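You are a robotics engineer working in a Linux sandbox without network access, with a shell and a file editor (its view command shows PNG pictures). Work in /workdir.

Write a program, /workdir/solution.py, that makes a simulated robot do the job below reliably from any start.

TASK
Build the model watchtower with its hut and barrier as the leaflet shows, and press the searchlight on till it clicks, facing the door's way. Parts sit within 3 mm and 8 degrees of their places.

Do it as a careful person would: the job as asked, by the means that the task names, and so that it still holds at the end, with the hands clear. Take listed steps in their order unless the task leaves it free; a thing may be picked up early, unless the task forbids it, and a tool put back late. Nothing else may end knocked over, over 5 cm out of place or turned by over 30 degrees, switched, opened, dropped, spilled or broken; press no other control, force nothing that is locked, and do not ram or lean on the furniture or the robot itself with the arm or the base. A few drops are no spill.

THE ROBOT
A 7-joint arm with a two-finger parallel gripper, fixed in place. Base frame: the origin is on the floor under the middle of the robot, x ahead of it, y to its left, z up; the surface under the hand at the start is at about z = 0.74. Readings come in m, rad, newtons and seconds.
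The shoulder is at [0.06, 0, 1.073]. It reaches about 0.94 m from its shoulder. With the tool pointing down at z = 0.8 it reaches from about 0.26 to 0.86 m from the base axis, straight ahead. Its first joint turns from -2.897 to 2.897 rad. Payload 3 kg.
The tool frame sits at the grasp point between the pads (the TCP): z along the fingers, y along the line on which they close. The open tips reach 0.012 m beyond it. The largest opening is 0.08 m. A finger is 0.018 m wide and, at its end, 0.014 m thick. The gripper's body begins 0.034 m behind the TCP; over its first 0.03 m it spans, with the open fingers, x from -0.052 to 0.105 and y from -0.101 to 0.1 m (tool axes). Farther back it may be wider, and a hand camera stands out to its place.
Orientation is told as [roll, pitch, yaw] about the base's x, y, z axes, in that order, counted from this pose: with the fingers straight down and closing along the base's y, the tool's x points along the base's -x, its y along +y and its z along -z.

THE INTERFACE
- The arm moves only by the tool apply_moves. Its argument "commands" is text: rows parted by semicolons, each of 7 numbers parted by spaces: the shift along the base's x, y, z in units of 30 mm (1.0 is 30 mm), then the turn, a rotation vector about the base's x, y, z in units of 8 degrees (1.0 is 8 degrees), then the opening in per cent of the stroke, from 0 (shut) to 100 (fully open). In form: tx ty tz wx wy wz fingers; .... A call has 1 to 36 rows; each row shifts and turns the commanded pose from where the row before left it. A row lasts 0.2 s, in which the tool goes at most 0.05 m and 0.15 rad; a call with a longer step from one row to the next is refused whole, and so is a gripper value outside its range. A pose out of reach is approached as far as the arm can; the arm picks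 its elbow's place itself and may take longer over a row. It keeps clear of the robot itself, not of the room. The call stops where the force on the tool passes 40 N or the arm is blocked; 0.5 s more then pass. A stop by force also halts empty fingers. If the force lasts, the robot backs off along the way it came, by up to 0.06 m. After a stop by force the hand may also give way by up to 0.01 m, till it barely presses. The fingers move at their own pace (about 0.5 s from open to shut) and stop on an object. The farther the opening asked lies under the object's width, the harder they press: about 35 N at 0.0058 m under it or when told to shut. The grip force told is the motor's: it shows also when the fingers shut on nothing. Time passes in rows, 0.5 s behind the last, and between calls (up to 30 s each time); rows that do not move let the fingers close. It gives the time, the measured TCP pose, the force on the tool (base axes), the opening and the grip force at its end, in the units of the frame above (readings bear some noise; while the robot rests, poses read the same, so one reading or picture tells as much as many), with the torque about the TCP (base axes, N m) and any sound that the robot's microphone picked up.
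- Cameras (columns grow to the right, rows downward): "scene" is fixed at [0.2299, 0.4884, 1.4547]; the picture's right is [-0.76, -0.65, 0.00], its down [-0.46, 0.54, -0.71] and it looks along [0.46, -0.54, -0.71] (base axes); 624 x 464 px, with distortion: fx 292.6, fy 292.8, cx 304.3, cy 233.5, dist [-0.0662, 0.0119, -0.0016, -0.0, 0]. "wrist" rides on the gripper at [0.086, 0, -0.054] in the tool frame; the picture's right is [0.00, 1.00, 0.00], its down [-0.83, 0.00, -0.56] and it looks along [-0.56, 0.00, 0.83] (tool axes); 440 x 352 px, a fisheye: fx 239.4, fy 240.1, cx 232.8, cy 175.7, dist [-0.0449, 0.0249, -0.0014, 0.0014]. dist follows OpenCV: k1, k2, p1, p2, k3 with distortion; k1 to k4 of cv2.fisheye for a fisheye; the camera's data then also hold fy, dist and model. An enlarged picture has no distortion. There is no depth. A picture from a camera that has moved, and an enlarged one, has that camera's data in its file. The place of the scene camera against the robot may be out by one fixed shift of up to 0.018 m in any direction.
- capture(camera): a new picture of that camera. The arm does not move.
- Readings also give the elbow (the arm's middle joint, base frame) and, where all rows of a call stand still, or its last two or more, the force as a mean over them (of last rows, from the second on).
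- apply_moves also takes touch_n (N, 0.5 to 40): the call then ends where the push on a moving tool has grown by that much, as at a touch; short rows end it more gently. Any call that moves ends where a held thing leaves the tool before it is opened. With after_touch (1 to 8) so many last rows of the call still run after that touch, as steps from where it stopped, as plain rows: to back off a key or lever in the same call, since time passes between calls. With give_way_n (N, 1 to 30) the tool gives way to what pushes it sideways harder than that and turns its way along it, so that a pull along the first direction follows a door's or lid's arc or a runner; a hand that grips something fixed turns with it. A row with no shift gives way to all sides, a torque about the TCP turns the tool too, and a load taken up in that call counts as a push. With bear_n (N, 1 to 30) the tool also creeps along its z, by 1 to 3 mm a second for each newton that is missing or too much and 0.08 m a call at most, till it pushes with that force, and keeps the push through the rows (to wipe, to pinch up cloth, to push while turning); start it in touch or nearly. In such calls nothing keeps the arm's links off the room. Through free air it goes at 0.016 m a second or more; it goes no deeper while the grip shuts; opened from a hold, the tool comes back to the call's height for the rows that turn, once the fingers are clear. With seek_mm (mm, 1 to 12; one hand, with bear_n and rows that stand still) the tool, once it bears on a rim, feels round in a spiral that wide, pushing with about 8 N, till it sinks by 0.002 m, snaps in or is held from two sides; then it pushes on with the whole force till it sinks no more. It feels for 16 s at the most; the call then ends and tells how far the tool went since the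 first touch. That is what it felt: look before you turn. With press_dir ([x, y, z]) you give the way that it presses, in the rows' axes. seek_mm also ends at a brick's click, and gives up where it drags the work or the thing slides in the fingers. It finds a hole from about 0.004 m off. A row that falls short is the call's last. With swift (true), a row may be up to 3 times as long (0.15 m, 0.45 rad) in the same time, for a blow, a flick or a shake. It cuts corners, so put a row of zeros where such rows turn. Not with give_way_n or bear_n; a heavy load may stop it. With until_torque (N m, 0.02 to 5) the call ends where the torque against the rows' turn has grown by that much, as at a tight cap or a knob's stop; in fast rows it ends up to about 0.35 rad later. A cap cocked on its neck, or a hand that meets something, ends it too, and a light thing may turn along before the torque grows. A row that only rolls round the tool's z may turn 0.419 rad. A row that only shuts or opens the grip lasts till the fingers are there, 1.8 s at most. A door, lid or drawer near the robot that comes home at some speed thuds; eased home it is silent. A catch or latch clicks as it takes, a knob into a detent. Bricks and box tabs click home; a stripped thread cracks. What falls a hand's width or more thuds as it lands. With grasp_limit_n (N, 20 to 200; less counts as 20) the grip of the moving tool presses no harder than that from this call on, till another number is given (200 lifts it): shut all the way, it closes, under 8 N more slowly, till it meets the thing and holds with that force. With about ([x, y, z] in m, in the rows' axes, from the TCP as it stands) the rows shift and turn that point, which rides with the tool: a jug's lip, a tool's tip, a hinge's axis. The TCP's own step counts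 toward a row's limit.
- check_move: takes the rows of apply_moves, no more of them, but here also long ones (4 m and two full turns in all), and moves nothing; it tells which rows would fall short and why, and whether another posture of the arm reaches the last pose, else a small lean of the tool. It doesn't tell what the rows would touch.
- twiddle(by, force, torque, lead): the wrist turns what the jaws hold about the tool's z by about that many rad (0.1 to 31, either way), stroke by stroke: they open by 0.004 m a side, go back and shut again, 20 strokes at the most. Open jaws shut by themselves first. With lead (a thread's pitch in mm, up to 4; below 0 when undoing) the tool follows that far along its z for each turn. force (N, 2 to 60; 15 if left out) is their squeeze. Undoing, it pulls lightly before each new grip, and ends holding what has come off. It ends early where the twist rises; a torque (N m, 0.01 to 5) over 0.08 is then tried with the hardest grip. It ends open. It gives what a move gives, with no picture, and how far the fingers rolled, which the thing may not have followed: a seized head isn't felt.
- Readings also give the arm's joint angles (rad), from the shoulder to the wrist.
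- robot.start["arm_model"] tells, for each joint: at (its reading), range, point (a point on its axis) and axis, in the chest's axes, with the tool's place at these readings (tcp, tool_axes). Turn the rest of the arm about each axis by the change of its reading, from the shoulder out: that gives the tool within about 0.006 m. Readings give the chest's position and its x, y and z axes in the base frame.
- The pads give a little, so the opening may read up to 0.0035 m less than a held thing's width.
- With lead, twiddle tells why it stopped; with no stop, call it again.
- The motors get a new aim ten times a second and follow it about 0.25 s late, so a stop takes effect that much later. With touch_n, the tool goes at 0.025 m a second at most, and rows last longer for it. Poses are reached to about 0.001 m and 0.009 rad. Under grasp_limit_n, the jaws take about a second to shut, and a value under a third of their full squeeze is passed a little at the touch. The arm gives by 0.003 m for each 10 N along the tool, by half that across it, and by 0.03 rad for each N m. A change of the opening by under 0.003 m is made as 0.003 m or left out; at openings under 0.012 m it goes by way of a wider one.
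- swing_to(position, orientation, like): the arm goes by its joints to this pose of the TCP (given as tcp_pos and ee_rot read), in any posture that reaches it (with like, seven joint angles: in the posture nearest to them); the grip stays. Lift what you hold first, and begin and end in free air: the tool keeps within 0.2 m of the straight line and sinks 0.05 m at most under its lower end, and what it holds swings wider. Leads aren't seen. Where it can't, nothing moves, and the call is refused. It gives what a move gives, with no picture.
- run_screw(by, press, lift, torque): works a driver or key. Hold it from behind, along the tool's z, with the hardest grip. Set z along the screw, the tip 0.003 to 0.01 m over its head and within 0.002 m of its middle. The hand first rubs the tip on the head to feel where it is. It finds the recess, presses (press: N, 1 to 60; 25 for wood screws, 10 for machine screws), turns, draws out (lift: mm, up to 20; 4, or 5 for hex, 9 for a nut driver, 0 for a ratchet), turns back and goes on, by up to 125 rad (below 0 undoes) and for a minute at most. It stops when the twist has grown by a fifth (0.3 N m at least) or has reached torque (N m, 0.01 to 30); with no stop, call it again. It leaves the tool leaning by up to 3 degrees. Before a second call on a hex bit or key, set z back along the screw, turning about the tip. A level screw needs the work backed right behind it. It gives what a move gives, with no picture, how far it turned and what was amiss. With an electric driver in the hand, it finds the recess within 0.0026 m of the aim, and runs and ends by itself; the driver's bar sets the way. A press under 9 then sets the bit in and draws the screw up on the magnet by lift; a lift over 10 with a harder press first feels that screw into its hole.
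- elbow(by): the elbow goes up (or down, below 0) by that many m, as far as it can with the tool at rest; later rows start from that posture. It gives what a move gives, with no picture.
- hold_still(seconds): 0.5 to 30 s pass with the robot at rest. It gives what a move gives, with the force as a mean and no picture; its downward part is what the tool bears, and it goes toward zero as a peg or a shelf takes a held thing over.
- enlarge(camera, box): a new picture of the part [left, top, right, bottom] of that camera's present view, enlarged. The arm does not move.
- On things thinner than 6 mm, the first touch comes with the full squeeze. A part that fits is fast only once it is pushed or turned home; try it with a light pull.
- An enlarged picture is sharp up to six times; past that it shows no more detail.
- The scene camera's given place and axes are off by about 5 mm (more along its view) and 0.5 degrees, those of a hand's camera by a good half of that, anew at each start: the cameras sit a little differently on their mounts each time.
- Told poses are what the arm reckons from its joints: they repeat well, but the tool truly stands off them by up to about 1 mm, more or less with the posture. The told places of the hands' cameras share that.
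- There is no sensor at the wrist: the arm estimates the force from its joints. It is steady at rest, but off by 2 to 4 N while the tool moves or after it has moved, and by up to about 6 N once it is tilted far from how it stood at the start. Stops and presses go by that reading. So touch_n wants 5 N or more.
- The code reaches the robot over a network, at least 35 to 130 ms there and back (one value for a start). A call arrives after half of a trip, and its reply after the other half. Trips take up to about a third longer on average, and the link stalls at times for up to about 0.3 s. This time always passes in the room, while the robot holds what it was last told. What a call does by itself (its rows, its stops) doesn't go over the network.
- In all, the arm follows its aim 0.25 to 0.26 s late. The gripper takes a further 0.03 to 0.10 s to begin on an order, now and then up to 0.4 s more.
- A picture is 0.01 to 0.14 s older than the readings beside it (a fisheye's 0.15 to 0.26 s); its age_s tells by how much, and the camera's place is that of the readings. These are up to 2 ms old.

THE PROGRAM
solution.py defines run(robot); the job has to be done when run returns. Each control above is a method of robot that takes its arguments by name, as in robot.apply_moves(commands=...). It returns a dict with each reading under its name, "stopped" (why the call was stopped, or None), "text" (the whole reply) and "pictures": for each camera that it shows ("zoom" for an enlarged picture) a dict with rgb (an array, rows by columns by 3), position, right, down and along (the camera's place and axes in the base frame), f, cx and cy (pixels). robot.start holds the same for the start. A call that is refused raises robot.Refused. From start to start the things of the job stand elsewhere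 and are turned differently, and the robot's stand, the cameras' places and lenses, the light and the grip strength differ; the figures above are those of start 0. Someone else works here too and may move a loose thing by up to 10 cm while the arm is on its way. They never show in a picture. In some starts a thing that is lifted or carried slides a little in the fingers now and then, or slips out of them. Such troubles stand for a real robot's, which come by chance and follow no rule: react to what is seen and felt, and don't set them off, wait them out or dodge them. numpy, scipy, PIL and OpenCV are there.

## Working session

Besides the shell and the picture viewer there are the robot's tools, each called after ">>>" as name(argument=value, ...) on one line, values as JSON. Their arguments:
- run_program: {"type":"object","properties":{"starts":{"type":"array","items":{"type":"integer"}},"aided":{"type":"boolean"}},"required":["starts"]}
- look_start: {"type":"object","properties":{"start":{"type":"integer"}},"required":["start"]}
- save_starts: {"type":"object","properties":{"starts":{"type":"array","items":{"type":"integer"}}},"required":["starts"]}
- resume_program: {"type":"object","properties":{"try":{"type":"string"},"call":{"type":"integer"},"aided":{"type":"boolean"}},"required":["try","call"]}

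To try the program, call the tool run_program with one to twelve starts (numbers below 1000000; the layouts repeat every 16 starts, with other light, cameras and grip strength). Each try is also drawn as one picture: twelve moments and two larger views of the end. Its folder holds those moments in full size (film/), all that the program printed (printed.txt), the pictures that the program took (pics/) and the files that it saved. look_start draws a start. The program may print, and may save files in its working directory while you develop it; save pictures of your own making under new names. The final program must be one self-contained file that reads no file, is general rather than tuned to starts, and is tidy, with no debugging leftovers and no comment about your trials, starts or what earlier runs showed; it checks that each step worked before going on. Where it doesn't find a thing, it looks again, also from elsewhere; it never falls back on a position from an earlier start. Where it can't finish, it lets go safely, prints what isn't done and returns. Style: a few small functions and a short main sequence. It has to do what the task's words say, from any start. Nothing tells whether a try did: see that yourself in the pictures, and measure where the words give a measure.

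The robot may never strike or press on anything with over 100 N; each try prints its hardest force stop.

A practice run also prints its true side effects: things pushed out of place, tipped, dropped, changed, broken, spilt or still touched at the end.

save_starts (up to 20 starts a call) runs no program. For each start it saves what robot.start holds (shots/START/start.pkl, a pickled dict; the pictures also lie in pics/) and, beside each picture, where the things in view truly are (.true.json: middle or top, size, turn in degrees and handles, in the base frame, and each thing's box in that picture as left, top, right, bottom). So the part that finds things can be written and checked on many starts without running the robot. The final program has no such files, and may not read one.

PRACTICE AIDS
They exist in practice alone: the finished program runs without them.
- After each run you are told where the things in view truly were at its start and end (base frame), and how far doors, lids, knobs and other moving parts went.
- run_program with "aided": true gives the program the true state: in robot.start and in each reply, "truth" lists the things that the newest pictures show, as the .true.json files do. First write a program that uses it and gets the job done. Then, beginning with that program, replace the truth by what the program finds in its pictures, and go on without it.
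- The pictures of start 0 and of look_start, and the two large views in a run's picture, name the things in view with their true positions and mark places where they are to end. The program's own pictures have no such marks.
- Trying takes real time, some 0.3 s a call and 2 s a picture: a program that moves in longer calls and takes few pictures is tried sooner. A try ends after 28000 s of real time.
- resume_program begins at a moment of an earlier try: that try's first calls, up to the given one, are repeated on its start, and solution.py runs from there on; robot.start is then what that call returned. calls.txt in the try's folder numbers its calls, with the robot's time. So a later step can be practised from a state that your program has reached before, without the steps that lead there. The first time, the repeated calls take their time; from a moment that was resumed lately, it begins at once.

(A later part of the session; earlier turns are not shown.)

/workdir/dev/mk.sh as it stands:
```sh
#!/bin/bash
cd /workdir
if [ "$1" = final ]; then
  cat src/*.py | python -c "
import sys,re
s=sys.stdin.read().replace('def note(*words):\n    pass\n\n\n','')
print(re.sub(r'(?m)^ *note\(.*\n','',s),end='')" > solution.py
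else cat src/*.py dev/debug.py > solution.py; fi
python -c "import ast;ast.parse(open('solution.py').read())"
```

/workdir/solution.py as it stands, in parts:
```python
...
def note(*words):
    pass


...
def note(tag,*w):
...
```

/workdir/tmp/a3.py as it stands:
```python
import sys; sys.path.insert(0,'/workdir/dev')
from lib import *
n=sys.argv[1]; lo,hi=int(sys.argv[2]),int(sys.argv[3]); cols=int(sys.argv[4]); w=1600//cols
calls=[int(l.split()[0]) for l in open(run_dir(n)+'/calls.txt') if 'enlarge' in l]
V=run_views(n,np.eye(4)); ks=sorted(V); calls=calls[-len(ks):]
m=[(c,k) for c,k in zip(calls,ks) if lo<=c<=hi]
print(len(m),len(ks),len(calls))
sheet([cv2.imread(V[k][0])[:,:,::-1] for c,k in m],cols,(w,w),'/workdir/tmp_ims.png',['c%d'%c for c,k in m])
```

>>> run_program(starts=[255,252,259,260,261,262,263,264,265,266,267,269])

```text
start 255: the program ran to its end; ended at 989 s after 511 calls; force stops 0; side effects: none; picture: runs/061_start255/film.png
truly, at the start (base frame, m): tower base middle [0.707, 0.252, 0.755], turned -103.0 degrees; door storey middle [0.826, 0.021, 0.77], turned 124.0 degrees; slit storey middle [0.708, 0.512, 0.763], turned 42.0 degrees; window storey middle [0.412, 0.25, 0.766], turned -105.0 degrees; tower ledge middle [0.692, 0.415, 0.751], turned 57.0 degrees; lookout cabin middle [0.538, 0.404, 0.762], turned -130.0 degrees; railed roof middle [0.61, -0.083, 0.752], turned 102.0 degrees; door stair middle [0.697, 0.597, 0.749], turned -154.0 degrees; sentry hut middle [0.48, 0.523, 0.764], turned 115.0 degrees; pointed roof middle [0.492, 0.113, 0.751], turned 178.0 degrees; striped barrier middle [0.562, 0.309, 0.752], turned -157.0 degrees; searchlight middle [0.652, 0.018, 0.75], turned 121.0 degrees
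truly, at the end (base frame, m): tower base middle [0.707, 0.252, 0.755], turned -103.0 degrees; door storey middle [0.735, 0.281, 0.792], turned -103.0 degrees; slit storey middle [0.735, 0.281, 0.837], turned -13.0 degrees; window storey middle [0.735, 0.282, 0.878], turned -103.0 degrees; tower ledge middle [0.736, 0.282, 0.908], turned 77.0 degrees; lookout cabin middle [0.736, 0.282, 0.933], turned -103.0 degrees; railed roof middle [0.736, 0.282, 0.959], turned 167.0 degrees; door stair middle [0.701, 0.289, 0.771], turned -103.0 degrees; sentry hut middle [0.724, 0.199, 0.786], turned -103.0 degrees; pointed roof middle [0.723, 0.199, 0.815], turned 167.0 degrees; striped barrier middle [0.658, 0.227, 0.774], turned -103.0 degrees; searchlight middle [0.736, 0.282, 0.979], turned -103.0 degrees
cpu 256 built 11 ['stop:storey', 'drag:stair', 'stop:stair', 'stop:searchlight']

start 252: the program ran to its end; ended at 922 s after 474 calls; force stops 0; side effects: none; picture: runs/061_start252/film.png
truly, at the start (base frame, m): tower base middle [0.522, 0.255, 0.755], turned -64.0 degrees; door storey middle [0.418, -0.065, 0.77], turned -52.0 degrees; slit storey middle [0.708, 0.475, 0.763], turned -140.0 degrees; window storey middle [0.761, 0.014, 0.766], turned -140.0 degrees; tower ledge middle [0.506, 0.437, 0.751], turned -59.0 degrees; lookout cabin middle [0.685, 0.287, 0.762], turned -79.0 degrees; railed roof middle [0.661, -0.191, 0.752], turned 33.0 degrees; door stair middle [0.653, 0.146, 0.749], turned -41.0 degrees; sentry hut middle [0.754, 0.294, 0.764], turned 167.0 degrees; pointed roof middle [0.568, 0.1, 0.751], turned -71.0 degrees; striped barrier middle [0.819, -0.169, 0.752], turned -88.0 degrees; searchlight middle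 [0.528, -0.087, 0.75], turned 20.0 degrees
truly, at the end (base frame, m): tower base middle [0.522, 0.255, 0.755], turned -65.0 degrees; door storey middle [0.525, 0.296, 0.792], turned -65.0 degrees; slit storey middle [0.525, 0.296, 0.837], turned -65.0 degrees; window storey middle [0.525, 0.296, 0.878], turned -65.0 degrees; tower ledge middle [0.525, 0.296, 0.908], turned -65.0 degrees; lookout cabin middle [0.525, 0.296, 0.933], turned -65.0 degrees; railed roof middle [0.525, 0.296, 0.959], turned 115.0 degrees; door stair middle [0.494, 0.28, 0.771], turned -64.0 degrees; sentry hut middle [0.568, 0.224, 0.786], turned -65.0 degrees; pointed roof middle [0.568, 0.224, 0.815], turned -65.0 degrees; striped barrier middle [0.499, 0.206, 0.774], turned -65.0 degrees; searchlight middle [0.525, 0.296, 0.979], turned -66.0 degrees
cpu 281 built 11 ['stop:stair', '#300 the striped barrier left the fingers', 'stop:searchlight']

start 259: the program ran to its end; ended at 2892 s after 1420 calls; force stops 0; side effects: none; picture: runs/061_start259/film.png
truly, at the start (base frame, m): tower base middle [0.652, 0.12, 0.755], turned -92.0 degrees; door storey middle [0.727, -0.03, 0.77], turned -70.0 degrees; slit storey middle [0.645, 0.487, 0.763], turned -103.0 degrees; window storey middle [0.777, 0.083, 0.766], turned 44.0 degrees; tower ledge middle [0.613, 0.269, 0.751], turned -36.0 degrees; lookout cabin middle [0.484, 0.136, 0.762], turned -71.0 degrees; railed roof middle [0.613, -0.032, 0.752], turned -26.0 degrees; door stair middle [0.798, 0.192, 0.749], turned 71.0 degrees; sentry hut middle [0.779, 0.283, 0.764], turned -66.0 degrees; pointed roof middle [0.755, -0.134, 0.751], turned -11.0 degrees; striped barrier middle [0.552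, -0.186, 0.752], turned 26.0 degrees; searchlight middle [0.573, -0.109, 0.75], turned 45.0 degrees
truly, at the end (base frame, m): tower base middle [0.651, 0.12, 0.755], turned -92.0 degrees; door storey middle [0.733, 0.15, 0.78], turned -101.0 degrees; slit storey middle [0.775, 0.141, 0.766], turned -101.0 degrees; window storey middle [0.826, 0.144, 0.762], turned 89.0 degrees; tower ledge middle [0.851, 0.14, 0.793], turned -90.0 degrees; lookout cabin middle [0.864, 0.139, 0.814], turned -91.0 degrees; railed roof middle [0.877, 0.139, 0.837], turned 0.0 degrees; door stair middle [0.638, 0.155, 0.771], turned -92.0 degrees; sentry hut middle [0.677, 0.071, 0.786], turned -92.0 degrees; pointed roof middle [0.677, 0.071, 0.815], turned -2.0 degrees; striped barrier middle [0.609, 0.086, 0.774], turned -93.0 degrees; searchlight middle [0.559, -0.128, 0.759], turned -14.0 degrees; leaflet middle [0.954, 0.151, 0.873], turned -90.0 degrees
cpu 1007 built 4 ['stop:stair', 'stop:searchlight', '#376 the searchlight left the fingers', '#403 the searchlight left the fingers', 'stop:searchlight', '#468 the railed roof is not where it was', '#800 the door storey is not to be seen', 'stop:ledge', '#973 the tower ledge is not where it was', 'stop:storey', '#1142 the fingers did not close on the door storey', '#1420 the door storey is not to be seen', 'EXC SystemError: dev limit']

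start 260: the program ran to its end; ended at 724 s after 418 calls; force stops 0; side effects: none; picture: runs/061_start260/film.png
truly, at the start (base frame, m): tower base middle [0.308, 0.567, 0.755], turned -44.0 degrees; door storey middle [0.433, 0.36, 0.77], turned 74.0 degrees; slit storey middle [0.019, 0.696, 0.763], turned 137.0 degrees; window storey middle [0.592, 0.432, 0.766], turned 139.0 degrees; tower ledge middle [0.264, 0.844, 0.751], turned 122.0 degrees; lookout cabin middle [0.143, 0.615, 0.762], turned -93.0 degrees; railed roof middle [0.475, 0.584, 0.752], turned 97.0 degrees; door stair middle [0.046, 0.803, 0.749], turned 76.0 degrees; sentry hut middle [0.354, 0.765, 0.764], turned 139.0 degrees; pointed roof middle [0.393, 0.645, 0.751], turned -136.0 degrees; striped barrier middle [0.545, 0.537, 0.752], turned 37.0 degrees; searchlight middle [0.497, 0.439, 0.75], turned -151.0 degrees
truly, at the end (base frame, m): tower base middle [0.308, 0.567, 0.755], turned -45.0 degrees; door storey middle [0.297, 0.606, 0.792], turned -45.0 degrees; slit storey middle [0.297, 0.606, 0.837], turned 135.0 degrees; window storey middle [0.297, 0.607, 0.878], turned 135.0 degrees; tower ledge middle [0.297, 0.607, 0.908], turned 135.0 degrees; lookout cabin middle [0.297, 0.607, 0.933], turned -45.0 degrees; railed roof middle [0.297, 0.607, 0.959], turned 135.0 degrees; door stair middle [0.273, 0.581, 0.771], turned -44.0 degrees; sentry hut middle [0.362, 0.554, 0.786], turned -45.0 degrees; pointed roof middle [0.362, 0.554, 0.815], turned -135.0 degrees; striped barrier middle [0.304, 0.513, 0.774], turned -45.0 degrees; searchlight middle [0.297, 0.606, 0.979], turned -44.0 degrees
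cpu 162 built 11 ['drag:ledge', 'stop:searchlight']

start 261: the program ran to its end; ended at 661 s after 385 calls; force stops 0; side effects: none; picture: runs/061_start261/film.png
truly, at the start (base frame, m): tower base middle [0.598, 0.182, 0.755], turned -24.0 degrees; door storey middle [0.661, -0.003, 0.77], turned 12.0 degrees; slit storey middle [0.423, 0.261, 0.763], turned -128.0 degrees; window storey middle [0.618, -0.113, 0.766], turned -104.0 degrees; tower ledge middle [0.598, 0.387, 0.751], turned -57.0 degrees; lookout cabin middle [0.563, 0.498, 0.762], turned 91.0 degrees; railed roof middle [0.524, -0.099, 0.752], turned 80.0 degrees; door stair middle [0.572, 0.313, 0.749], turned -117.0 degrees; sentry hut middle [0.801, 0.426, 0.764], turned 103.0 degrees; pointed roof middle [0.57, -0.013, 0.751], turned 52.0 degrees; striped barrier middle [0.759, 0.137, 0.752], turned -96.0 degrees; searchlight middle [0.665, 0.06, 0.75], turned -73.0 degrees
truly, at the end (base frame, m): tower base middle [0.598, 0.182, 0.755], turned -24.0 degrees; door storey middle [0.574, 0.215, 0.792], turned -23.0 degrees; slit storey middle [0.574, 0.215, 0.837], turned -113.0 degrees; window storey middle [0.574, 0.215, 0.878], turned -113.0 degrees; tower ledge middle [0.574, 0.215, 0.908], turned -113.0 degrees; lookout cabin middle [0.574, 0.215, 0.933], turned 67.0 degrees; railed roof middle [0.574, 0.215, 0.959], turned 157.0 degrees; door stair middle [0.56, 0.183, 0.771], turned -23.0 degrees; sentry hut middle [0.653, 0.189, 0.786], turned -24.0 degrees; pointed roof middle [0.653, 0.189, 0.815], turned 66.0 degrees; striped barrier middle [0.613, 0.13, 0.774], turned -23.0 degrees; searchlight middle [0.611, 0.069, 0.75], turned -72.0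 degrees
cpu 168 built 10 ['stop:searchlight', '#333 the searchlight is not where it was', '#354 no grasp reaches the searchlight', '#361 no grasp reaches the searchlight', '#367 no grasp reaches the searchlight', '#373 no grasp reaches the searchlight', '#379 no grasp reaches the searchlight', '#385 no grasp reaches the searchlight', 'EXC SystemError: dev limit']

start 262: the program ran to its end; ended at 926 s after 515 calls; force stops 0; side effects: none; picture: runs/061_start262/film.png
truly, at the start (base frame, m): tower base middle [0.532, 0.447, 0.755], turned 105.0 degrees; door storey middle [0.65, 0.035, 0.77], turned 173.0 degrees; slit storey middle [0.676, 0.47, 0.763], turned 56.0 degrees; window storey middle [0.659, -0.054, 0.766], turned 13.0 degrees; tower ledge middle [0.74, 0.281, 0.751], turned -62.0 degrees; lookout cabin middle [0.648, 0.635, 0.762], turned 143.0 degrees; railed roof middle [0.788, 0.055, 0.752], turned 137.0 degrees; door stair middle [0.723, 0.569, 0.749], turned -100.0 degrees; sentry hut middle [0.523, 0.591, 0.764], turned 82.0 degrees; pointed roof middle [0.709, 0.372, 0.751], turned -121.0 degrees; striped barrier middle [0.62, 0.268, 0.752], turned 146.0 degrees; searchlight middle [0.458, 0.191, 0.75], turned 177.0 degrees
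truly, at the end (base frame, m): tower base middle [0.532, 0.447, 0.755], turned 105.0 degrees; door storey middle [0.521, 0.408, 0.792], turned 105.0 degrees; slit storey middle [0.522, 0.409, 0.837], turned 15.0 degrees; window storey middle [0.522, 0.409, 0.878], turned 105.0 degrees; tower ledge middle [0.522, 0.409, 0.908], turned -75.0 degrees; lookout cabin middle [0.522, 0.409, 0.933], turned 105.0 degrees; railed roof middle [0.523, 0.409, 0.959], turned -165.0 degrees; door stair middle [0.555, 0.417, 0.771], turned 105.0 degrees; sentry hut middle [0.493, 0.487, 0.786], turned 105.0 degrees; pointed roof middle [0.493, 0.487, 0.815], turned -75.0 degrees; striped barrier middle [0.563, 0.492, 0.774], turned 105.0 degrees; searchlight middle [0.523, 0.41, 0.979], turned 106.0 degrees; leaflet middle [0.929, 0.35, 0.873], turned -90.0 degrees
cpu 186 built 11 ['stop:cabin', 'drag:stair', 'drag:stair', 'drag:stair', 'stop:stair', 'stop:searchlight']

start 263: the program ran to its end; ended at 764 s after 432 calls; force stops 0; side effects: none; picture: runs/061_start263/film.png
truly, at the start (base frame, m): tower base middle [0.516, 0.029, 0.755], turned -44.0 degrees; door storey middle [0.84, -0.1, 0.77], turned 132.0 degrees; slit storey middle [0.779, 0.286, 0.763], turned 112.0 degrees; window storey middle [0.731, 0.116, 0.766], turned -4.0 degrees; tower ledge middle [0.505, 0.243, 0.751], turned 135.0 degrees; lookout cabin middle [0.647, 0.196, 0.762], turned -151.0 degrees; railed roof middle [0.485, -0.147, 0.752], turned 68.0 degrees; door stair middle [0.623, 0.366, 0.749], turned -171.0 degrees; sentry hut middle [0.754, 0.191, 0.764], turned -127.0 degrees; pointed roof middle [0.716, -0.032, 0.751], turned 132.0 degrees; striped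 barrier middle [0.699, -0.249, 0.752], turned -125.0 degrees; searchlight middle [0.744, 0.049, 0.75], turned -101.0 degrees
truly, at the end (base frame, m): tower base middle [0.516, 0.029, 0.755], turned -44.0 degrees; door storey middle [0.504, 0.067, 0.792], turned -44.0 degrees; slit storey middle [0.505, 0.067, 0.837], turned 46.0 degrees; window storey middle [0.505, 0.068, 0.878], turned -44.0 degrees; tower ledge middle [0.505, 0.067, 0.908], turned 46.0 degrees; lookout cabin middle [0.505, 0.067, 0.933], turned -134.0 degrees; railed roof middle [0.505, 0.067, 0.959], turned 46.0 degrees; door stair middle [0.48, 0.042, 0.771], turned -44.0 degrees; sentry hut middle [0.57, 0.016, 0.786], turned -44.0 degrees; pointed roof middle [0.57, 0.016, 0.815], turned 136.0 degrees; striped barrier middle [0.512, -0.026, 0.774], turned -44.0 degrees; searchlight middle [0.504, 0.066, 0.979], turned -44.0 degrees
cpu 177 built 11 ['stop:searchlight', 'stop:searchlight']

start 264: the program ran to its end; ended at 785 s after 420 calls; force stops 0; side effects: none; picture: runs/061_start264/film.png
truly, at the start (base frame, m): tower base middle [0.624, 0.146, 0.755], turned -4.0 degrees; door storey middle [0.388, -0.013, 0.77], turned -176.0 degrees; slit storey middle [0.564, 0.476, 0.763], turned -6.0 degrees; window storey middle [0.71, 0.004, 0.766], turned 119.0 degrees; tower ledge middle [0.529, 0.327, 0.751], turned 59.0 degrees; lookout cabin middle [0.727, 0.281, 0.762], turned -3.0 degrees; railed roof middle [0.768, 0.188, 0.752], turned -12.0 degrees; door stair middle [0.785, 0.452, 0.749], turned 96.0 degrees; sentry hut middle [0.636, 0.33, 0.764], turned 42.0 degrees; pointed roof middle [0.766, -0.108, 0.751], turned 88.0 degrees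; striped barrier middle [0.507, -0.07, 0.752], turned -70.0 degrees; searchlight middle [0.584, -0.001, 0.75], turned -129.0 degrees
truly, at the end (base frame, m): tower base middle [0.625, 0.145, 0.755], turned -5.0 degrees; door storey middle [0.591, 0.168, 0.792], turned -5.0 degrees; slit storey middle [0.592, 0.169, 0.837], turned -5.0 degrees; window storey middle [0.592, 0.169, 0.878], turned 175.0 degrees; tower ledge middle [0.592, 0.169, 0.908], turned 85.0 degrees; lookout cabin middle [0.593, 0.169, 0.933], turned -5.0 degrees; railed roof middle [0.593, 0.169, 0.959], turned -5.0 degrees; door stair middle [0.589, 0.134, 0.771], turned -4.0 degrees; sentry hut middle [0.674, 0.17, 0.786], turned -5.0 degrees; pointed roof middle [0.674, 0.169, 0.815], turned 85.0 degrees; striped barrier middle [0.656, 0.101, 0.774], turned -5.0 degrees; searchlight middle [0.593, 0.169, 0.979], turned -5.0 degrees; leaflet middle [0.924, 0.167, 0.873], turned -92.0 degrees
cpu 248 built 11 ['stop:roof', '#127 the railed roof is not where it was', 'stop:stair', 'stop:searchlight']

start 265: the program ran to its end; ended at 1794 s after 938 calls; force stops 0; side effects: none; picture: runs/061_start265/film.png
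truly, at the start (base frame, m): tower base middle [0.495, 0.209, 0.755], turned -165.0 degrees; door storey middle [0.418, -0.016, 0.77], turned -19.0 degrees; slit storey middle [0.639, 0.188, 0.763], turned 102.0 degrees; window storey middle [0.739, 0.131, 0.766], turned -78.0 degrees; tower ledge middle [0.732, 0.228, 0.751], turned -88.0 degrees; lookout cabin middle [0.563, 0.424, 0.762], turned 27.0 degrees; railed roof middle [0.658, 0.072, 0.752], turned 180.0 degrees; door stair middle [0.743, 0.542, 0.749], turned -175.0 degrees; sentry hut middle [0.673, 0.564, 0.764], turned 41.0 degrees; pointed roof middle [0.779, -0.075, 0.751], turned 52.0 degrees; striped barrier middle [0.572, -0.073, 0.752], turned 9.0 degrees; searchlight middle [0.587, 0.037, 0.75], turned 72.0 degrees
truly, at the end (base frame, m): tower base middle [0.495, 0.21, 0.755], turned -165.0 degrees; door storey middle [0.534, 0.199, 0.792], turned -165.0 degrees; slit storey middle [0.534, 0.199, 0.837], turned 105.0 degrees; window storey middle [0.535, 0.2, 0.878], turned -75.0 degrees; tower ledge middle [0.535, 0.199, 0.908], turned -75.0 degrees; lookout cabin middle [0.535, 0.199, 0.933], turned 15.0 degrees; railed roof middle [0.535, 0.199, 0.959], turned -165.0 degrees; door stair middle [0.525, 0.233, 0.771], turned -165.0 degrees; sentry hut middle [0.456, 0.17, 0.786], turned -165.0 degrees; pointed roof middle [0.456, 0.171, 0.815], turned 15.0 degrees; striped barrier middle [0.45, 0.242, 0.774], turned -164.0 degrees; searchlight middle [0.535, 0.2, 0.979], turned -166.0 degrees
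cpu 429 built 11 ['drag:stair', 'stop:stair', '#268 the window storey left the fingers', 'stop:searchlight', 'stop:searchlight', 'stop:searchlight', 'stop:searchlight', '#480 the searchlight left the fingers', 'stop:searchlight', 'stop:searchlight', '#801 the striped barrier does not sit where it should', '#889 the door stair does not sit where it should']

start 266: the program ran to its end; ended at 649 s after 395 calls; force stops 0; side effects: none; picture: runs/061_start266/film.png
truly, at the start (base frame, m): tower base middle [0.594, 0.236, 0.755], turned -1.0 degrees; door storey middle [0.751, 0.059, 0.77], turned 43.0 degrees; slit storey middle [0.532, 0.418, 0.763], turned -10.0 degrees; window storey middle [0.651, 0.117, 0.766], turned -11.0 degrees; tower ledge middle [0.721, 0.441, 0.751], turned -94.0 degrees; lookout cabin middle [0.756, 0.353, 0.762], turned 80.0 degrees; railed roof middle [0.492, -0.088, 0.752], turned 145.0 degrees; door stair middle [0.504, 0.355, 0.749], turned -41.0 degrees; sentry hut middle [0.635, 0.553, 0.764], turned 173.0 degrees; pointed roof middle [0.885, -0.031, 0.751], turned -167.0 degrees; striped barrier middle [0.595, -0.044, 0.752], turned 175.0 degrees; searchlight middle [0.685, -0.082, 0.75], turned 69.0 degrees
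truly, at the end (base frame, m): tower base middle [0.594, 0.237, 0.755], turned -2.0 degrees; door storey middle [0.56, 0.258, 0.792], turned -2.0 degrees; slit storey middle [0.56, 0.258, 0.837], turned -2.0 degrees; window storey middle [0.56, 0.258, 0.878], turned -2.0 degrees; tower ledge middle [0.56, 0.259, 0.908], turned -92.0 degrees; lookout cabin middle [0.56, 0.259, 0.933], turned 88.0 degrees; railed roof middle [0.56, 0.259, 0.959], turned 178.0 degrees; door stair middle [0.559, 0.223, 0.771], turned -1.0 degrees; sentry hut middle [0.643, 0.264, 0.786], turned -2.0 degrees; pointed roof middle [0.643, 0.264, 0.815], turned -92.0 degrees; striped barrier middle [0.628, 0.194, 0.774], turned -2.0 degrees; searchlight middle [0.56, 0.258, 0.979], turned -3.0 degrees
cpu 130 built 11 ['stop:stair', 'stop:searchlight']

start 267: the program ran to its end; ended at 815 s after 445 calls; force stops 0; side effects: none; picture: runs/061_start267/film.png
truly, at the start (base frame, m): tower base middle [0.729, 0.183, 0.755], turned -90.0 degrees; door storey middle [0.565, -0.144, 0.77], turned -94.0 degrees; slit storey middle [0.563, 0.452, 0.763], turned 146.0 degrees; window storey middle [0.599, 0.092, 0.766], turned -8.0 degrees; tower ledge middle [0.528, 0.339, 0.751], turned -58.0 degrees; lookout cabin middle [0.76, 0.355, 0.762], turned -94.0 degrees; railed roof middle [0.704, 0.017, 0.752], turned -120.0 degrees; door stair middle [0.751, 0.467, 0.749], turned -28.0 degrees; sentry hut middle [0.572, 0.209, 0.764], turned -122.0 degrees; pointed roof middle [0.547, -0.073, 0.751], turned -114.0 degrees; striped barrier middle [0.473, 0.041, 0.752], turned -29.0 degrees; searchlight middle [0.651, -0.164, 0.75], turned 127.0 degrees
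truly, at the end (base frame, m): tower base middle [0.728, 0.183, 0.755], turned -90.0 degrees; door storey middle [0.749, 0.218, 0.792], turned -90.0 degrees; slit storey middle [0.749, 0.218, 0.837], turned 90.0 degrees; window storey middle [0.749, 0.219, 0.878], turned 0.0 degrees; tower ledge middle [0.749, 0.218, 0.908], turned -91.0 degrees; lookout cabin middle [0.75, 0.219, 0.933], turned -1.0 degrees; railed roof middle [0.75, 0.219, 0.959], turned -91.0 degrees; door stair middle [0.714, 0.218, 0.771], turned -90.0 degrees; sentry hut middle [0.757, 0.135, 0.786], turned -90.0 degrees; pointed roof middle [0.757, 0.135, 0.815], turned 0.0 degrees; striped barrier middle [0.687, 0.148, 0.774], turned -90.0 degrees; searchlight middle [0.749, 0.219, 0.979], turned -90.0 degrees; leaflet middle [0.926, 0.165, 0.873], turned -89.0 degrees
cpu 187 built 11 ['#308 the railed roof left the fingers', 'stop:searchlight', '#369 the searchlight has slid too far in the fingers', 'stop:searchlight']

start 269: the program ran to its end; ended at 694 s after 396 calls; force stops 0; side effects: none; picture: runs/061_start269/film.png
truly, at the start (base frame, m): tower base middle [0.397, 0.583, 0.755], turned -50.0 degrees; door storey middle [0.305, 0.722, 0.77], turned -27.0 degrees; slit storey middle [0.22, 0.569, 0.763], turned 84.0 degrees; window storey middle [0.541, 0.41, 0.766], turned -42.0 degrees; tower ledge middle [0.551, 0.533, 0.751], turned 58.0 degrees; lookout cabin middle [0.224, 0.796, 0.762], turned 124.0 degrees; railed roof middle [0.428, 0.74, 0.752], turned -108.0 degrees; door stair middle [0.16, 0.653, 0.749], turned -82.0 degrees; sentry hut middle [0.375, 0.432, 0.764], turned -78.0 degrees; pointed roof middle [0.482, 0.675,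 0.751], turned 13.0 degrees; striped barrier middle [0.344, 0.345, 0.752], turned 158.0 degrees; searchlight middle [0.588, 0.467, 0.75], turned -175.0 degrees
truly, at the end (base frame, m): tower base middle [0.397, 0.583, 0.755], turned -50.0 degrees; door storey middle [0.39, 0.623, 0.792], turned -50.0 degrees; slit storey middle [0.39, 0.623, 0.837], turned 40.0 degrees; window storey middle [0.39, 0.623, 0.878], turned -51.0 degrees; tower ledge middle [0.39, 0.624, 0.908], turned 39.0 degrees; lookout cabin middle [0.39, 0.624, 0.933], turned 129.0 degrees; railed roof middle [0.39, 0.624, 0.959], turned -141.0 degrees; door stair middle [0.364, 0.601, 0.771], turned -50.0 degrees; sentry hut middle [0.449, 0.564, 0.786], turned -50.0 degrees; pointed roof middle [0.45, 0.565, 0.815], turned 39.0 degrees; striped barrier middle [0.388, 0.529, 0.774], turned -50.0 degrees; searchlight middle [0.39, 0.624, 0.979], turned -51.0 degrees
cpu 126 built 11 ['stop:roof', 'stop:searchlight']
```

```bash
cd /workdir; awk '{n=$1; gsub(/[#~]/,"",n); if(n+0>=335 && n+0<=480) print}' runs/061_start259/log.txt | cut -c1-210
```

```text
338 626s after railed roof [ 0.   0.8 -0.4] [0.2 0.8 0.6] m0.68/1.00 [674.7 155.7 958.4] 
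341 630s plan searchlight STOP grasp [ 7.5 -0.3 30.5] z[-0.6  0.  -0.8] x[ 0.8 -0.  -0.6] span23 open39/39 goal[ 525.4 -249.4  740.9] up1.0 j3 0.0/0.0 cpu139
346 638s take searchlight [ 1.1 -0.7  0.1] [ 0.8  0.1 -0. ] m0.87/0.24 [ 574.7 -109.2  750.4] 
349 644s grip -0.7 45.4 [-1.7, -1.5, 0.0]
356 655s held searchlight [-0.9  2.   1.6] [2.7 6.3 0.1] m0.74/0.18
358 660s held searchlight [ 0.  -0.3  0. ] [-1.3 -1.9  0. ] m0.77/0.18
358 660s aim [ 1.9 -0.4 -0.1] [1.2 1.9 0.1]
359 662s down T [0.2 0.1 0.2] [-0.2  0.  -0.1] [0.3, 1.4, 1.2]
363 667s after searchlight [ 2.8 -1.  -0.7] [ 0.2 -0.1 -0.4] m0.85/0.25 [ 527.9 -250.8  759.2] 
367 672s after searchlight [ 2.4 -0.7 -0.7] [ 0.1  0.2 -1.3] m0.81/0.54 [ 527.6 -250.5  759.2] 
367 672s plan searchlight FINAL grasp [ 0.  -0.3 27.5] z[-0.2  0.  -1. ] x[-1.   0.   0.2] span23 open39/39 goal[674.5 154.9 960.3] up1.0 j3 0.0/0.0 cpu143
371 678s take searchlight [ 2.2 -0.5 -0. ] [ 0.1 -0.  -0.2] m0.85/0.23 [ 527.4 -250.2  759.9] 
374 684s grip 0.2 44.7 [0.3, -0.1, 0.3]
  #375 apply_moves stopped in row 4: the held thing left the tool; the commanded pose is now the measured one 
376 686s TROUBLE the searchlight left the fingers
379 689s seen tower base [-0.   0.6  0.7] [ 0.1 -0.1 -0.1] m0.91/1.91 [653.2 121.2 755.8] 
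380 689s after railed roof [1.6 1.8 0.2] [ 0.3 -0.6  0.2] m0.74/0.41 [675.9 156.7 959. ] 
381 689s after striped barrier [0.2 1.3 0.8] [-0.3  0.1 -0.6] m0.89/0.45 [610.2  88.1 774.7] 
382 689s after door stair [ 1.8  1.4 -0.7] [0.4 0.5 0. ] m0.91/0.20 [641.5 157.4 770.4] 
383 689s after pointed roof [ 2.6  0.5 -0.9] [ 0.1 -0.7 -0.3] m0.81/0.35 [682.1  72.2 814.6] 
391 706s plan searchlight FINAL grasp [ 0.  -0.3 27.5] z[-0.2  0.  -1. ] x[ 1.  -0.  -0.2] span23 open39/39 goal[674.5 154.9 960.3] up1.0 j3 0.0/0.0 cpu150
395 712s take searchlight [0.8 0.2 0. ] [-0.  -0.   0.3] m0.85/0.25 [ 530.  -250.3  759. ] 
398 718s grip 0.2 45.2 [0.6, 0.1, 0.0]
  ~402 like [ 0.2  0.2  0.   1.8  0.2  1.1 -1.4] got [-0.2  0.3  0.1  2.   0.1  0.9 -2.3] from [-0.2  0.3  0.1  2.   0.1  0.9 -2.3]
  #402 swing_to the held thing left the tool; the commanded pose is now the measured one {'heard': 'thud, thud'}
403 724s TROUBLE the searchlight left the fingers
407 731s seen tower base [-0.3  1.   1.1] [ 0.1 -0.2 -0. ] m0.92/1.91 [652.9 121.6 756.3] 
408 731s after railed roof [0.9 1.7 0.8] [ 0.3 -0.7  0.3] m0.81/0.36 [675.2 156.6 959.5] 
409 731s after striped barrier [0.  1.1 0.8] [-0.3  0.3 -0.7] m0.88/0.45 [610.1  88.  774.7] 
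410 731s after door stair [ 1.8  1.2 -0.9] [0.4 0.2 0. ] m0.91/0.20 [641.5 157.3 770.1] 
411 731s after pointed roof [ 2.9  0.2 -1.5] [ 0.2 -0.6 -0.2] m0.83/0.35 [682.4  71.8 814.1] 
421 752s plan searchlight STOP grasp [ 0.   6.5 31. ] z[-0.  -0.9 -0.5] x[-0.  -0.5  0.9] span20 open36/36 goal[ 565.3 -129.4  740.9] up1.0 j3 0.0/0.0 cpu160
426 763s take searchlight [0.2 0.9 0.2] [ 0.3 -0.1 -0.2] m0.88/0.22 [ 698.  -158.1  751.3] 
429 770s grip -1.2 45.4 [0.7, -0.1, -0.3]
  #434 apply_moves None {'the wrist leant on something, up to 7 N': ''}
435 778s held searchlight [ 2.9 -1.2  3.1] [-0.9  0.2 -0. ] m0.63/0.12
437 784s held searchlight [-0.5  0.3  0.7] [ 0.4 -0.2 -0. ] m0.60/0.12
437 784s aim [ 0.3  0.1 -0.7] [-0.5 -0.1  0.1]
438 787s down T [0.2 0.5 2.2] [ 0.2 -0.2  0.2] [-2.0, 0.3, 1.0]
442 791s after searchlight [-1.8  0.4 -2.1] [-0.7 -0.4  0.7] m0.35/0.20 [ 563.3 -129.2  757.8] 
446 798s after searchlight [-1.2  1.3  0.3] [-0.6 -0.2 -0.2] m0.28/0.48 [ 563.9 -128.3  760.2] 
448 800s after searchlight [-2.6  2.   0.3] [-0.2 -0.1  0. ] m0.56/0.79 [ 562.5 -127.7  760.2] 
448 800s plan searchlight FINAL grasp [ 0.   0.5 28. ] z[-0.  -0.2 -1. ] x[-0.  -1.   0.2] span20 open36/36 goal[674.5 154.9 960.3] up1.0 j3 0.0/0.0 cpu166
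451 804s take searchlight [-3.2  2.5  0. ] [ 0.  -0.  -0.3] m0.87/0.25 [ 562.1 -127.3  760. ] 
451 804s plan searchlight FINAL grasp [ 0.   0.5 28. ] z[ 0.   0.2 -1. ] x[-0.  -1.  -0.2] span20 open36/36 goal[674.5 154.9 960.3] up1.0 j3 0.0/0.0 cpu168
454 808s take searchlight [-0.8  0.3  0.1] [-0.   0.  -0.2] m0.88/0.28 [ 561.3 -126.9  759.1] 
457 814s grip -1.4 45.3 [-0.4, -1.0, 0.8]
462 821s held searchlight [-1.1  0.3  0.4] [0.1 0.3 0. ] m0.61/0.31
462 821s support railed roof [-1.3 -0.1 -0.1] [-0.   0.1  0.2] m0.22/0.99 [673.2 154.9 958.7] 
468 839s TROUBLE the railed roof is not where it was
471 844s seen tower base [-1.   2.4 -0.1] [ 0.2 -0.1 -0. ] m0.91/1.89 [652.3 123.  755.1] 
472 844s after railed roof [ 0.6 -0.5  0.6] [-1.1 -0.3 -1.7] m0.36/0.78 [674.  157.  959.4] 
474 846s after railed roof [ 0.5 -0.6  0.7] [-0.7  0.  -1. ] m0.32/1.54 [674.  156.9 959.5] 
477 851s after railed roof [ 0.4 -0.6  0.8] [-0.7  0.  -1. ] m0.21/2.51 [673.9 156.9 959.5] 
```

```bash
cd /workdir; awk '{n=$1; gsub(/[#~]/,"",n); if(n+0>=320 && n+0<=362) print}' runs/061_start261/log.txt | cut -c1-210
```

```text
320 583s held railed roof [-0.1 -0.5 -0.2] [-0.1  0.1  0.1] m0.74/0.97
320 583s support lookout cabin [-0.1 -0.1 -0. ] [ 0.  -0.   0.1] m0.93/0.31 [572.4 213.9 933.1] 
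320 583s aim [0.1 0.  0.7] [ 0.1 -0.2  0.2]
321 587s down T [ 0.6  0.3 -1.2] [ 0.2 -0.   0.3] [-0.2, 1.6, 1.0]
325 590s after railed roof [-0.6  0.3 -1.2] [0.3 0.6 0.6] m0.73/1.01 [572.9 214.1 957.5] 
327 593s plan searchlight STOP grasp [ 9.  -0.3 27.5] z[-0.9  0.  -0.5] x[-0.5  0.   0.9] span23 open39/39 goal[580.9 -42.2 740.9] up1.0 j3 0.0/0.0 cpu142
333 605s take searchlight [-2.7  4.2 -0.1] [ 0.  -0.1  0. ] m0.23/0.21 [661.4  63.1 750.2] 
333 605s TROUBLE the searchlight is not where it was
337 610s seen tower base [-1.   2.1  0.5] [ 0.3 -0.1  0.2] m0.88/1.84 [596.6 183.6 755.7] 
338 610s after railed roof [ 0.7  1.2 -1.7] [-0.2 -0.3  0.2] m0.69/0.91 [573. 217. 957.] 
339 610s after striped barrier [-0.2 -1.2  0.6] [-0.  -0.5  0.4] m0.83/0.45 [612.1 129.4 774.4] 
340 610s after door stair [ 0.3 -0.2 -1.2] [0.2 0.7 0.8] m0.95/0.24 [559.1 183.5 769.8] 
341 610s after pointed roof [ 1.7  1.3 -1.3] [ 0.3 -0.3 -0.3] m0.75/0.35 [653.4 191.7 814.3] 
354 637s plan searchlight None cpu154
354 637s TROUBLE no grasp reaches the searchlight
357 643s seen tower base [ 0.7 -0.9 -0.7] [ 0.1  0.  -0.2] m0.88/1.90 [597.4 182.7 754.5] 
358 643s after railed roof [ 0.7  0.8 -1.4] [-0.2 -0.2  0.2] m0.69/0.91 [573.  216.6 957.4] 
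359 643s after striped barrier [ 0.  -1.   0.4] [ 0.1 -0.4  0.4] m0.83/0.45 [612.3 129.5 774.2] 
360 643s after door stair [ 0.2 -0.4 -0.5] [0.3 0.7 0.8] m0.95/0.24 [559.1 183.2 770.5] 
361 643s after pointed roof [ 2.   1.3 -1.3] [ 0.3 -0.3 -0.3] m0.77/0.35 [653.7 191.8 814.3] 
361 643s plan searchlight None cpu158
361 643s TROUBLE no grasp reaches the searchlight
```

```bash
cd /workdir; dev/mk.sh final; cp solution.py tmp/final_062.py; grep -c "note(" solution.py
```

```text
0
```

>>> run_program(starts=[270,271])

```text
start 270: the program ran to its end; ended at 733 s after 453 calls; force stops 0; side effects: none; picture: runs/062_start270/film.png
truly, at the start (base frame, m): tower base middle [0.693, 0.151, 0.755], turned 25.0 degrees; door storey middle [0.519, 0.132, 0.77], turned 149.0 degrees; slit storey middle [0.763, 0.38, 0.763], turned -136.0 degrees; window storey middle [0.757, -0.17, 0.766], turned 106.0 degrees; tower ledge middle [0.593, 0.496, 0.751], turned -168.0 degrees; lookout cabin middle [0.5, 0.228, 0.762], turned -123.0 degrees; railed roof middle [0.584, -0.104, 0.752], turned 8.0 degrees; door stair middle [0.585, 0.278, 0.749], turned -30.0 degrees; sentry hut middle [0.458, 0.503, 0.764], turned 54.0 degrees; pointed roof middle [0.661, 0.381, 0.751], turned 166.0 degrees; striped barrier middle [0.759, -0.015, 0.752], turned 139.0 degrees; searchlight middle [0.42, 0.164, 0.75], turned -180.0 degrees
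truly, at the end (base frame, m): tower base middle [0.693, 0.151, 0.755], turned 24.0 degrees; door storey middle [0.653, 0.155, 0.792], turned 24.0 degrees; slit storey middle [0.654, 0.155, 0.837], turned 114.0 degrees; window storey middle [0.654, 0.155, 0.878], turned 114.0 degrees; tower ledge middle [0.654, 0.155, 0.908], turned -156.0 degrees; lookout cabin middle [0.655, 0.155, 0.933], turned -156.0 degrees; railed roof middle [0.654, 0.155, 0.959], turned 24.0 degrees; door stair middle [0.667, 0.123, 0.771], turned 25.0 degrees; sentry hut middle [0.725, 0.197, 0.786], turned 24.0 degrees; pointed roof middle [0.725, 0.197, 0.815], turned 115.0 degrees; striped barrier middle [0.743, 0.128, 0.774], turned 24.0 degrees; searchlight middle [0.654, 0.154, 0.979], turned 24.0 degrees; leaflet middle [0.934, 0.225, 0.873], turned -90.0 degrees
Trying anew: the door storey is not where it was.
Trying anew: the slit storey left the fingers.
All parts are in place.

start 271: the program ran to its end; ended at 807 s after 501 calls; force stops 0; side effects: none; picture: runs/062_start271/film.png
truly, at the start (base frame, m): tower base middle [0.707, 0.252, 0.755], turned -103.0 degrees; door storey middle [0.826, 0.021, 0.77], turned 124.0 degrees; slit storey middle [0.708, 0.512, 0.763], turned 42.0 degrees; window storey middle [0.412, 0.25, 0.766], turned -105.0 degrees; tower ledge middle [0.692, 0.415, 0.751], turned 57.0 degrees; lookout cabin middle [0.537, 0.405, 0.762], turned -130.0 degrees; railed roof middle [0.61, -0.083, 0.752], turned 102.0 degrees; door stair middle [0.697, 0.597, 0.749], turned -154.0 degrees; sentry hut middle [0.479, 0.523, 0.764], turned 115.0 degrees; pointed roof middle [0.492, 0.113, 0.751], turned 178.0 degrees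; striped barrier middle [0.562, 0.309, 0.752], turned -157.0 degrees; searchlight middle [0.652, 0.018, 0.75], turned 121.0 degrees
truly, at the end (base frame, m): tower base middle [0.706, 0.252, 0.755], turned -103.0 degrees; door storey middle [0.733, 0.282, 0.792], turned -103.0 degrees; slit storey middle [0.734, 0.282, 0.837], turned 77.0 degrees; window storey middle [0.734, 0.282, 0.878], turned -103.0 degrees; tower ledge middle [0.734, 0.283, 0.908], turned 77.0 degrees; lookout cabin middle [0.735, 0.283, 0.933], turned -103.0 degrees; railed roof middle [0.735, 0.283, 0.959], turned 167.0 degrees; door stair middle [0.699, 0.289, 0.771], turned -103.0 degrees; sentry hut middle [0.722, 0.199, 0.786], turned -103.0 degrees; pointed roof middle [0.723, 0.199, 0.815], turned 167.0 degrees; striped barrier middle [0.657, 0.227, 0.774], turned -103.0 degrees; searchlight middle [0.734, 0.283, 0.979], turned -104.0 degrees
Trying anew: the slit storey is not where it was.
All parts are in place.
```

```bash
cd /workdir; awk '{n=$1; gsub(/[#~]/,"",n); if(n+0>477 && n+0<=810) print}' runs/061_start259/log.txt | cut -c1-200 | head -60; rm -f tmp_ims.png; OMP_NUM_THREADS=1 python tmp/a3.py 061_start259 404 500 5
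```

```text
481 858s after railed roof [ 0.7 -0.5  0.5] [-1.1 -0.1 -1.5] m0.16/3.52 [674.2 157.  959.3] 
482 858s after lookout cabin [-1.8  0.4  0.4] [-0.   0.1 -0.4] m0.12/0.51 [671.8 157.7 933.4] 
485 863s after lookout cabin [-1.8  1.1  2.8] [-0.9  0.5  0.2] m0.20/0.81 [671.8 158.8 935.8] 
488 868s after lookout cabin [-1.3  0.9  2.3] [-0.7  0.5  0.6] m0.12/1.29 [672.3 158.5 935.3] 
492 875s after lookout cabin [-0.4  0.9  1.5] [-0.3  0.5  1.4] m0.11/1.70 [673.3 158.3 934.5] 
493 875s after tower ledge [-0.4  1.6 -0.4] [ 0.1 -0.6  2.3] m0.27/0.25 [673.  158.9 907.6] 
496 879s after tower ledge [-0.2  1.4 -0.4] [ 0.1 -0.5  1.3] m0.24/0.42 [673.2 158.7 907.6] 
499 884s after tower ledge [-0.1  1.3 -0.6] [ 0.3 -0.5  1.1] m0.16/0.66 [673.3 158.6 907.4] 
503 892s after tower ledge [-0.9  0.9  0.9] [ 0.9 -1.   1.2] m0.21/0.91 [672.4 158.1 908.9] 
504 892s after striped barrier [ 0.8 -1.3  1.5] [-0.6 -0.2 -0.5] m0.91/0.34 [609.6  88.  775.2] 
505 892s after window storey [-0.6 -0.8 -0.1] [ 0.3 -0.5 -1.2] m0.37/0.18 [672.7 156.4 878.4] 
508 896s after window storey [-1.2  1.4  1.1] [ 0.  -0.3 -0.8] m0.29/0.39 [672.1 158.7 879.6] 
512 903s after window storey [-1.   1.1 -0.5] [ 0.1 -0.3 -1.5] m0.25/0.57 [672.4 158.3 878. ] 
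514 904s after window storey [-1.   1.  -0.6] [-0.  -0.1 -1.5] m0.20/0.73 [672.5 158.3 877.9] 
515 904s after door stair [ 0.3 -2.5  0.6] [ 0.1 -0.1  0.4] m0.77/0.17 [639.  155.9 771.6] 
516 904s after slit storey [-0.   0.2  0.4] [-0.  0. -0.] m0.02/0.18 [673.5 157.5 837.4] 
522 916s after slit storey [ 0.1 -0.2  0.7] [ 0.1 -0.  -0.6] m0.14/0.40 [673.6 157.1 837.7] 
527 925s after slit storey [ 0.5  0.2 -0.5] [-0.2 -0.2  0.7] m0.15/0.56 [673.9 157.5 836.5] 
533 939s after slit storey [ 0.2  0.  -0.1] [ 0.1 -0.2  1.4] m0.21/0.84 [673.6 157.3 836.9] 
534 939s after pointed roof [ 0.2 -1.2  1.9] [-0.  -0.2  0. ] m0.80/0.07 [678.8  72.9 817.4] 
535 939s after door storey [-0.5  1.5  2.8] [-0.2  0.4 -0.4] m0.41/0.32 [673.1 158.9 794.8] 
542 955s after door storey [ 0.1 -0.3 -0.1] [ 0.2  0.1 -0. ] m0.23/0.52 [673.6 156.9 791.9] 
544 957s after door storey [-0.3  0.1  0.5] [ 0.4  0.3 -0.7] m0.27/0.85 [673.3 157.2 792.5] 
546 960s after door storey [-0.4 -0.4  0.3] [ 0.1  0.6 -0.8] m0.26/1.13 [673.4 156.9 792.3] 
  ~556 like [-0.4 -0.   0.   2.5  0.3  0.6 -1.4] got [-0.2 -0.  -0.3  2.5  0.3  0.6 -1.4] from [-0.1 -0.  -0.2  2.5  0.1  0.6 -0.6]
800 1547s TROUBLE the door storey is not to be seen
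803 1551s seen tower base [ 0.3 -1.8  0.1] [-0.1 -0.1  0.1] m0.87/2.23 [652.6 121.2 755.3] 
804 1551s after striped barrier [ 0.6 -1.2  0.7] [-0.2  0.1 -0.3] m0.89/0.44 [609.4  88.1 774.6] 
805 1551s after door stair [ 0.9 -0.8  0.3] [1.2 0.2 1.1] m0.85/0.29 [639.6 157.5 771.3] 
806 1551s after pointed roof [ 3.1 -1.8 -1.1] [ 0.  -0.6 -0.1] m0.81/0.35 [681.5  72.3 814.4] 
30 442 442
```

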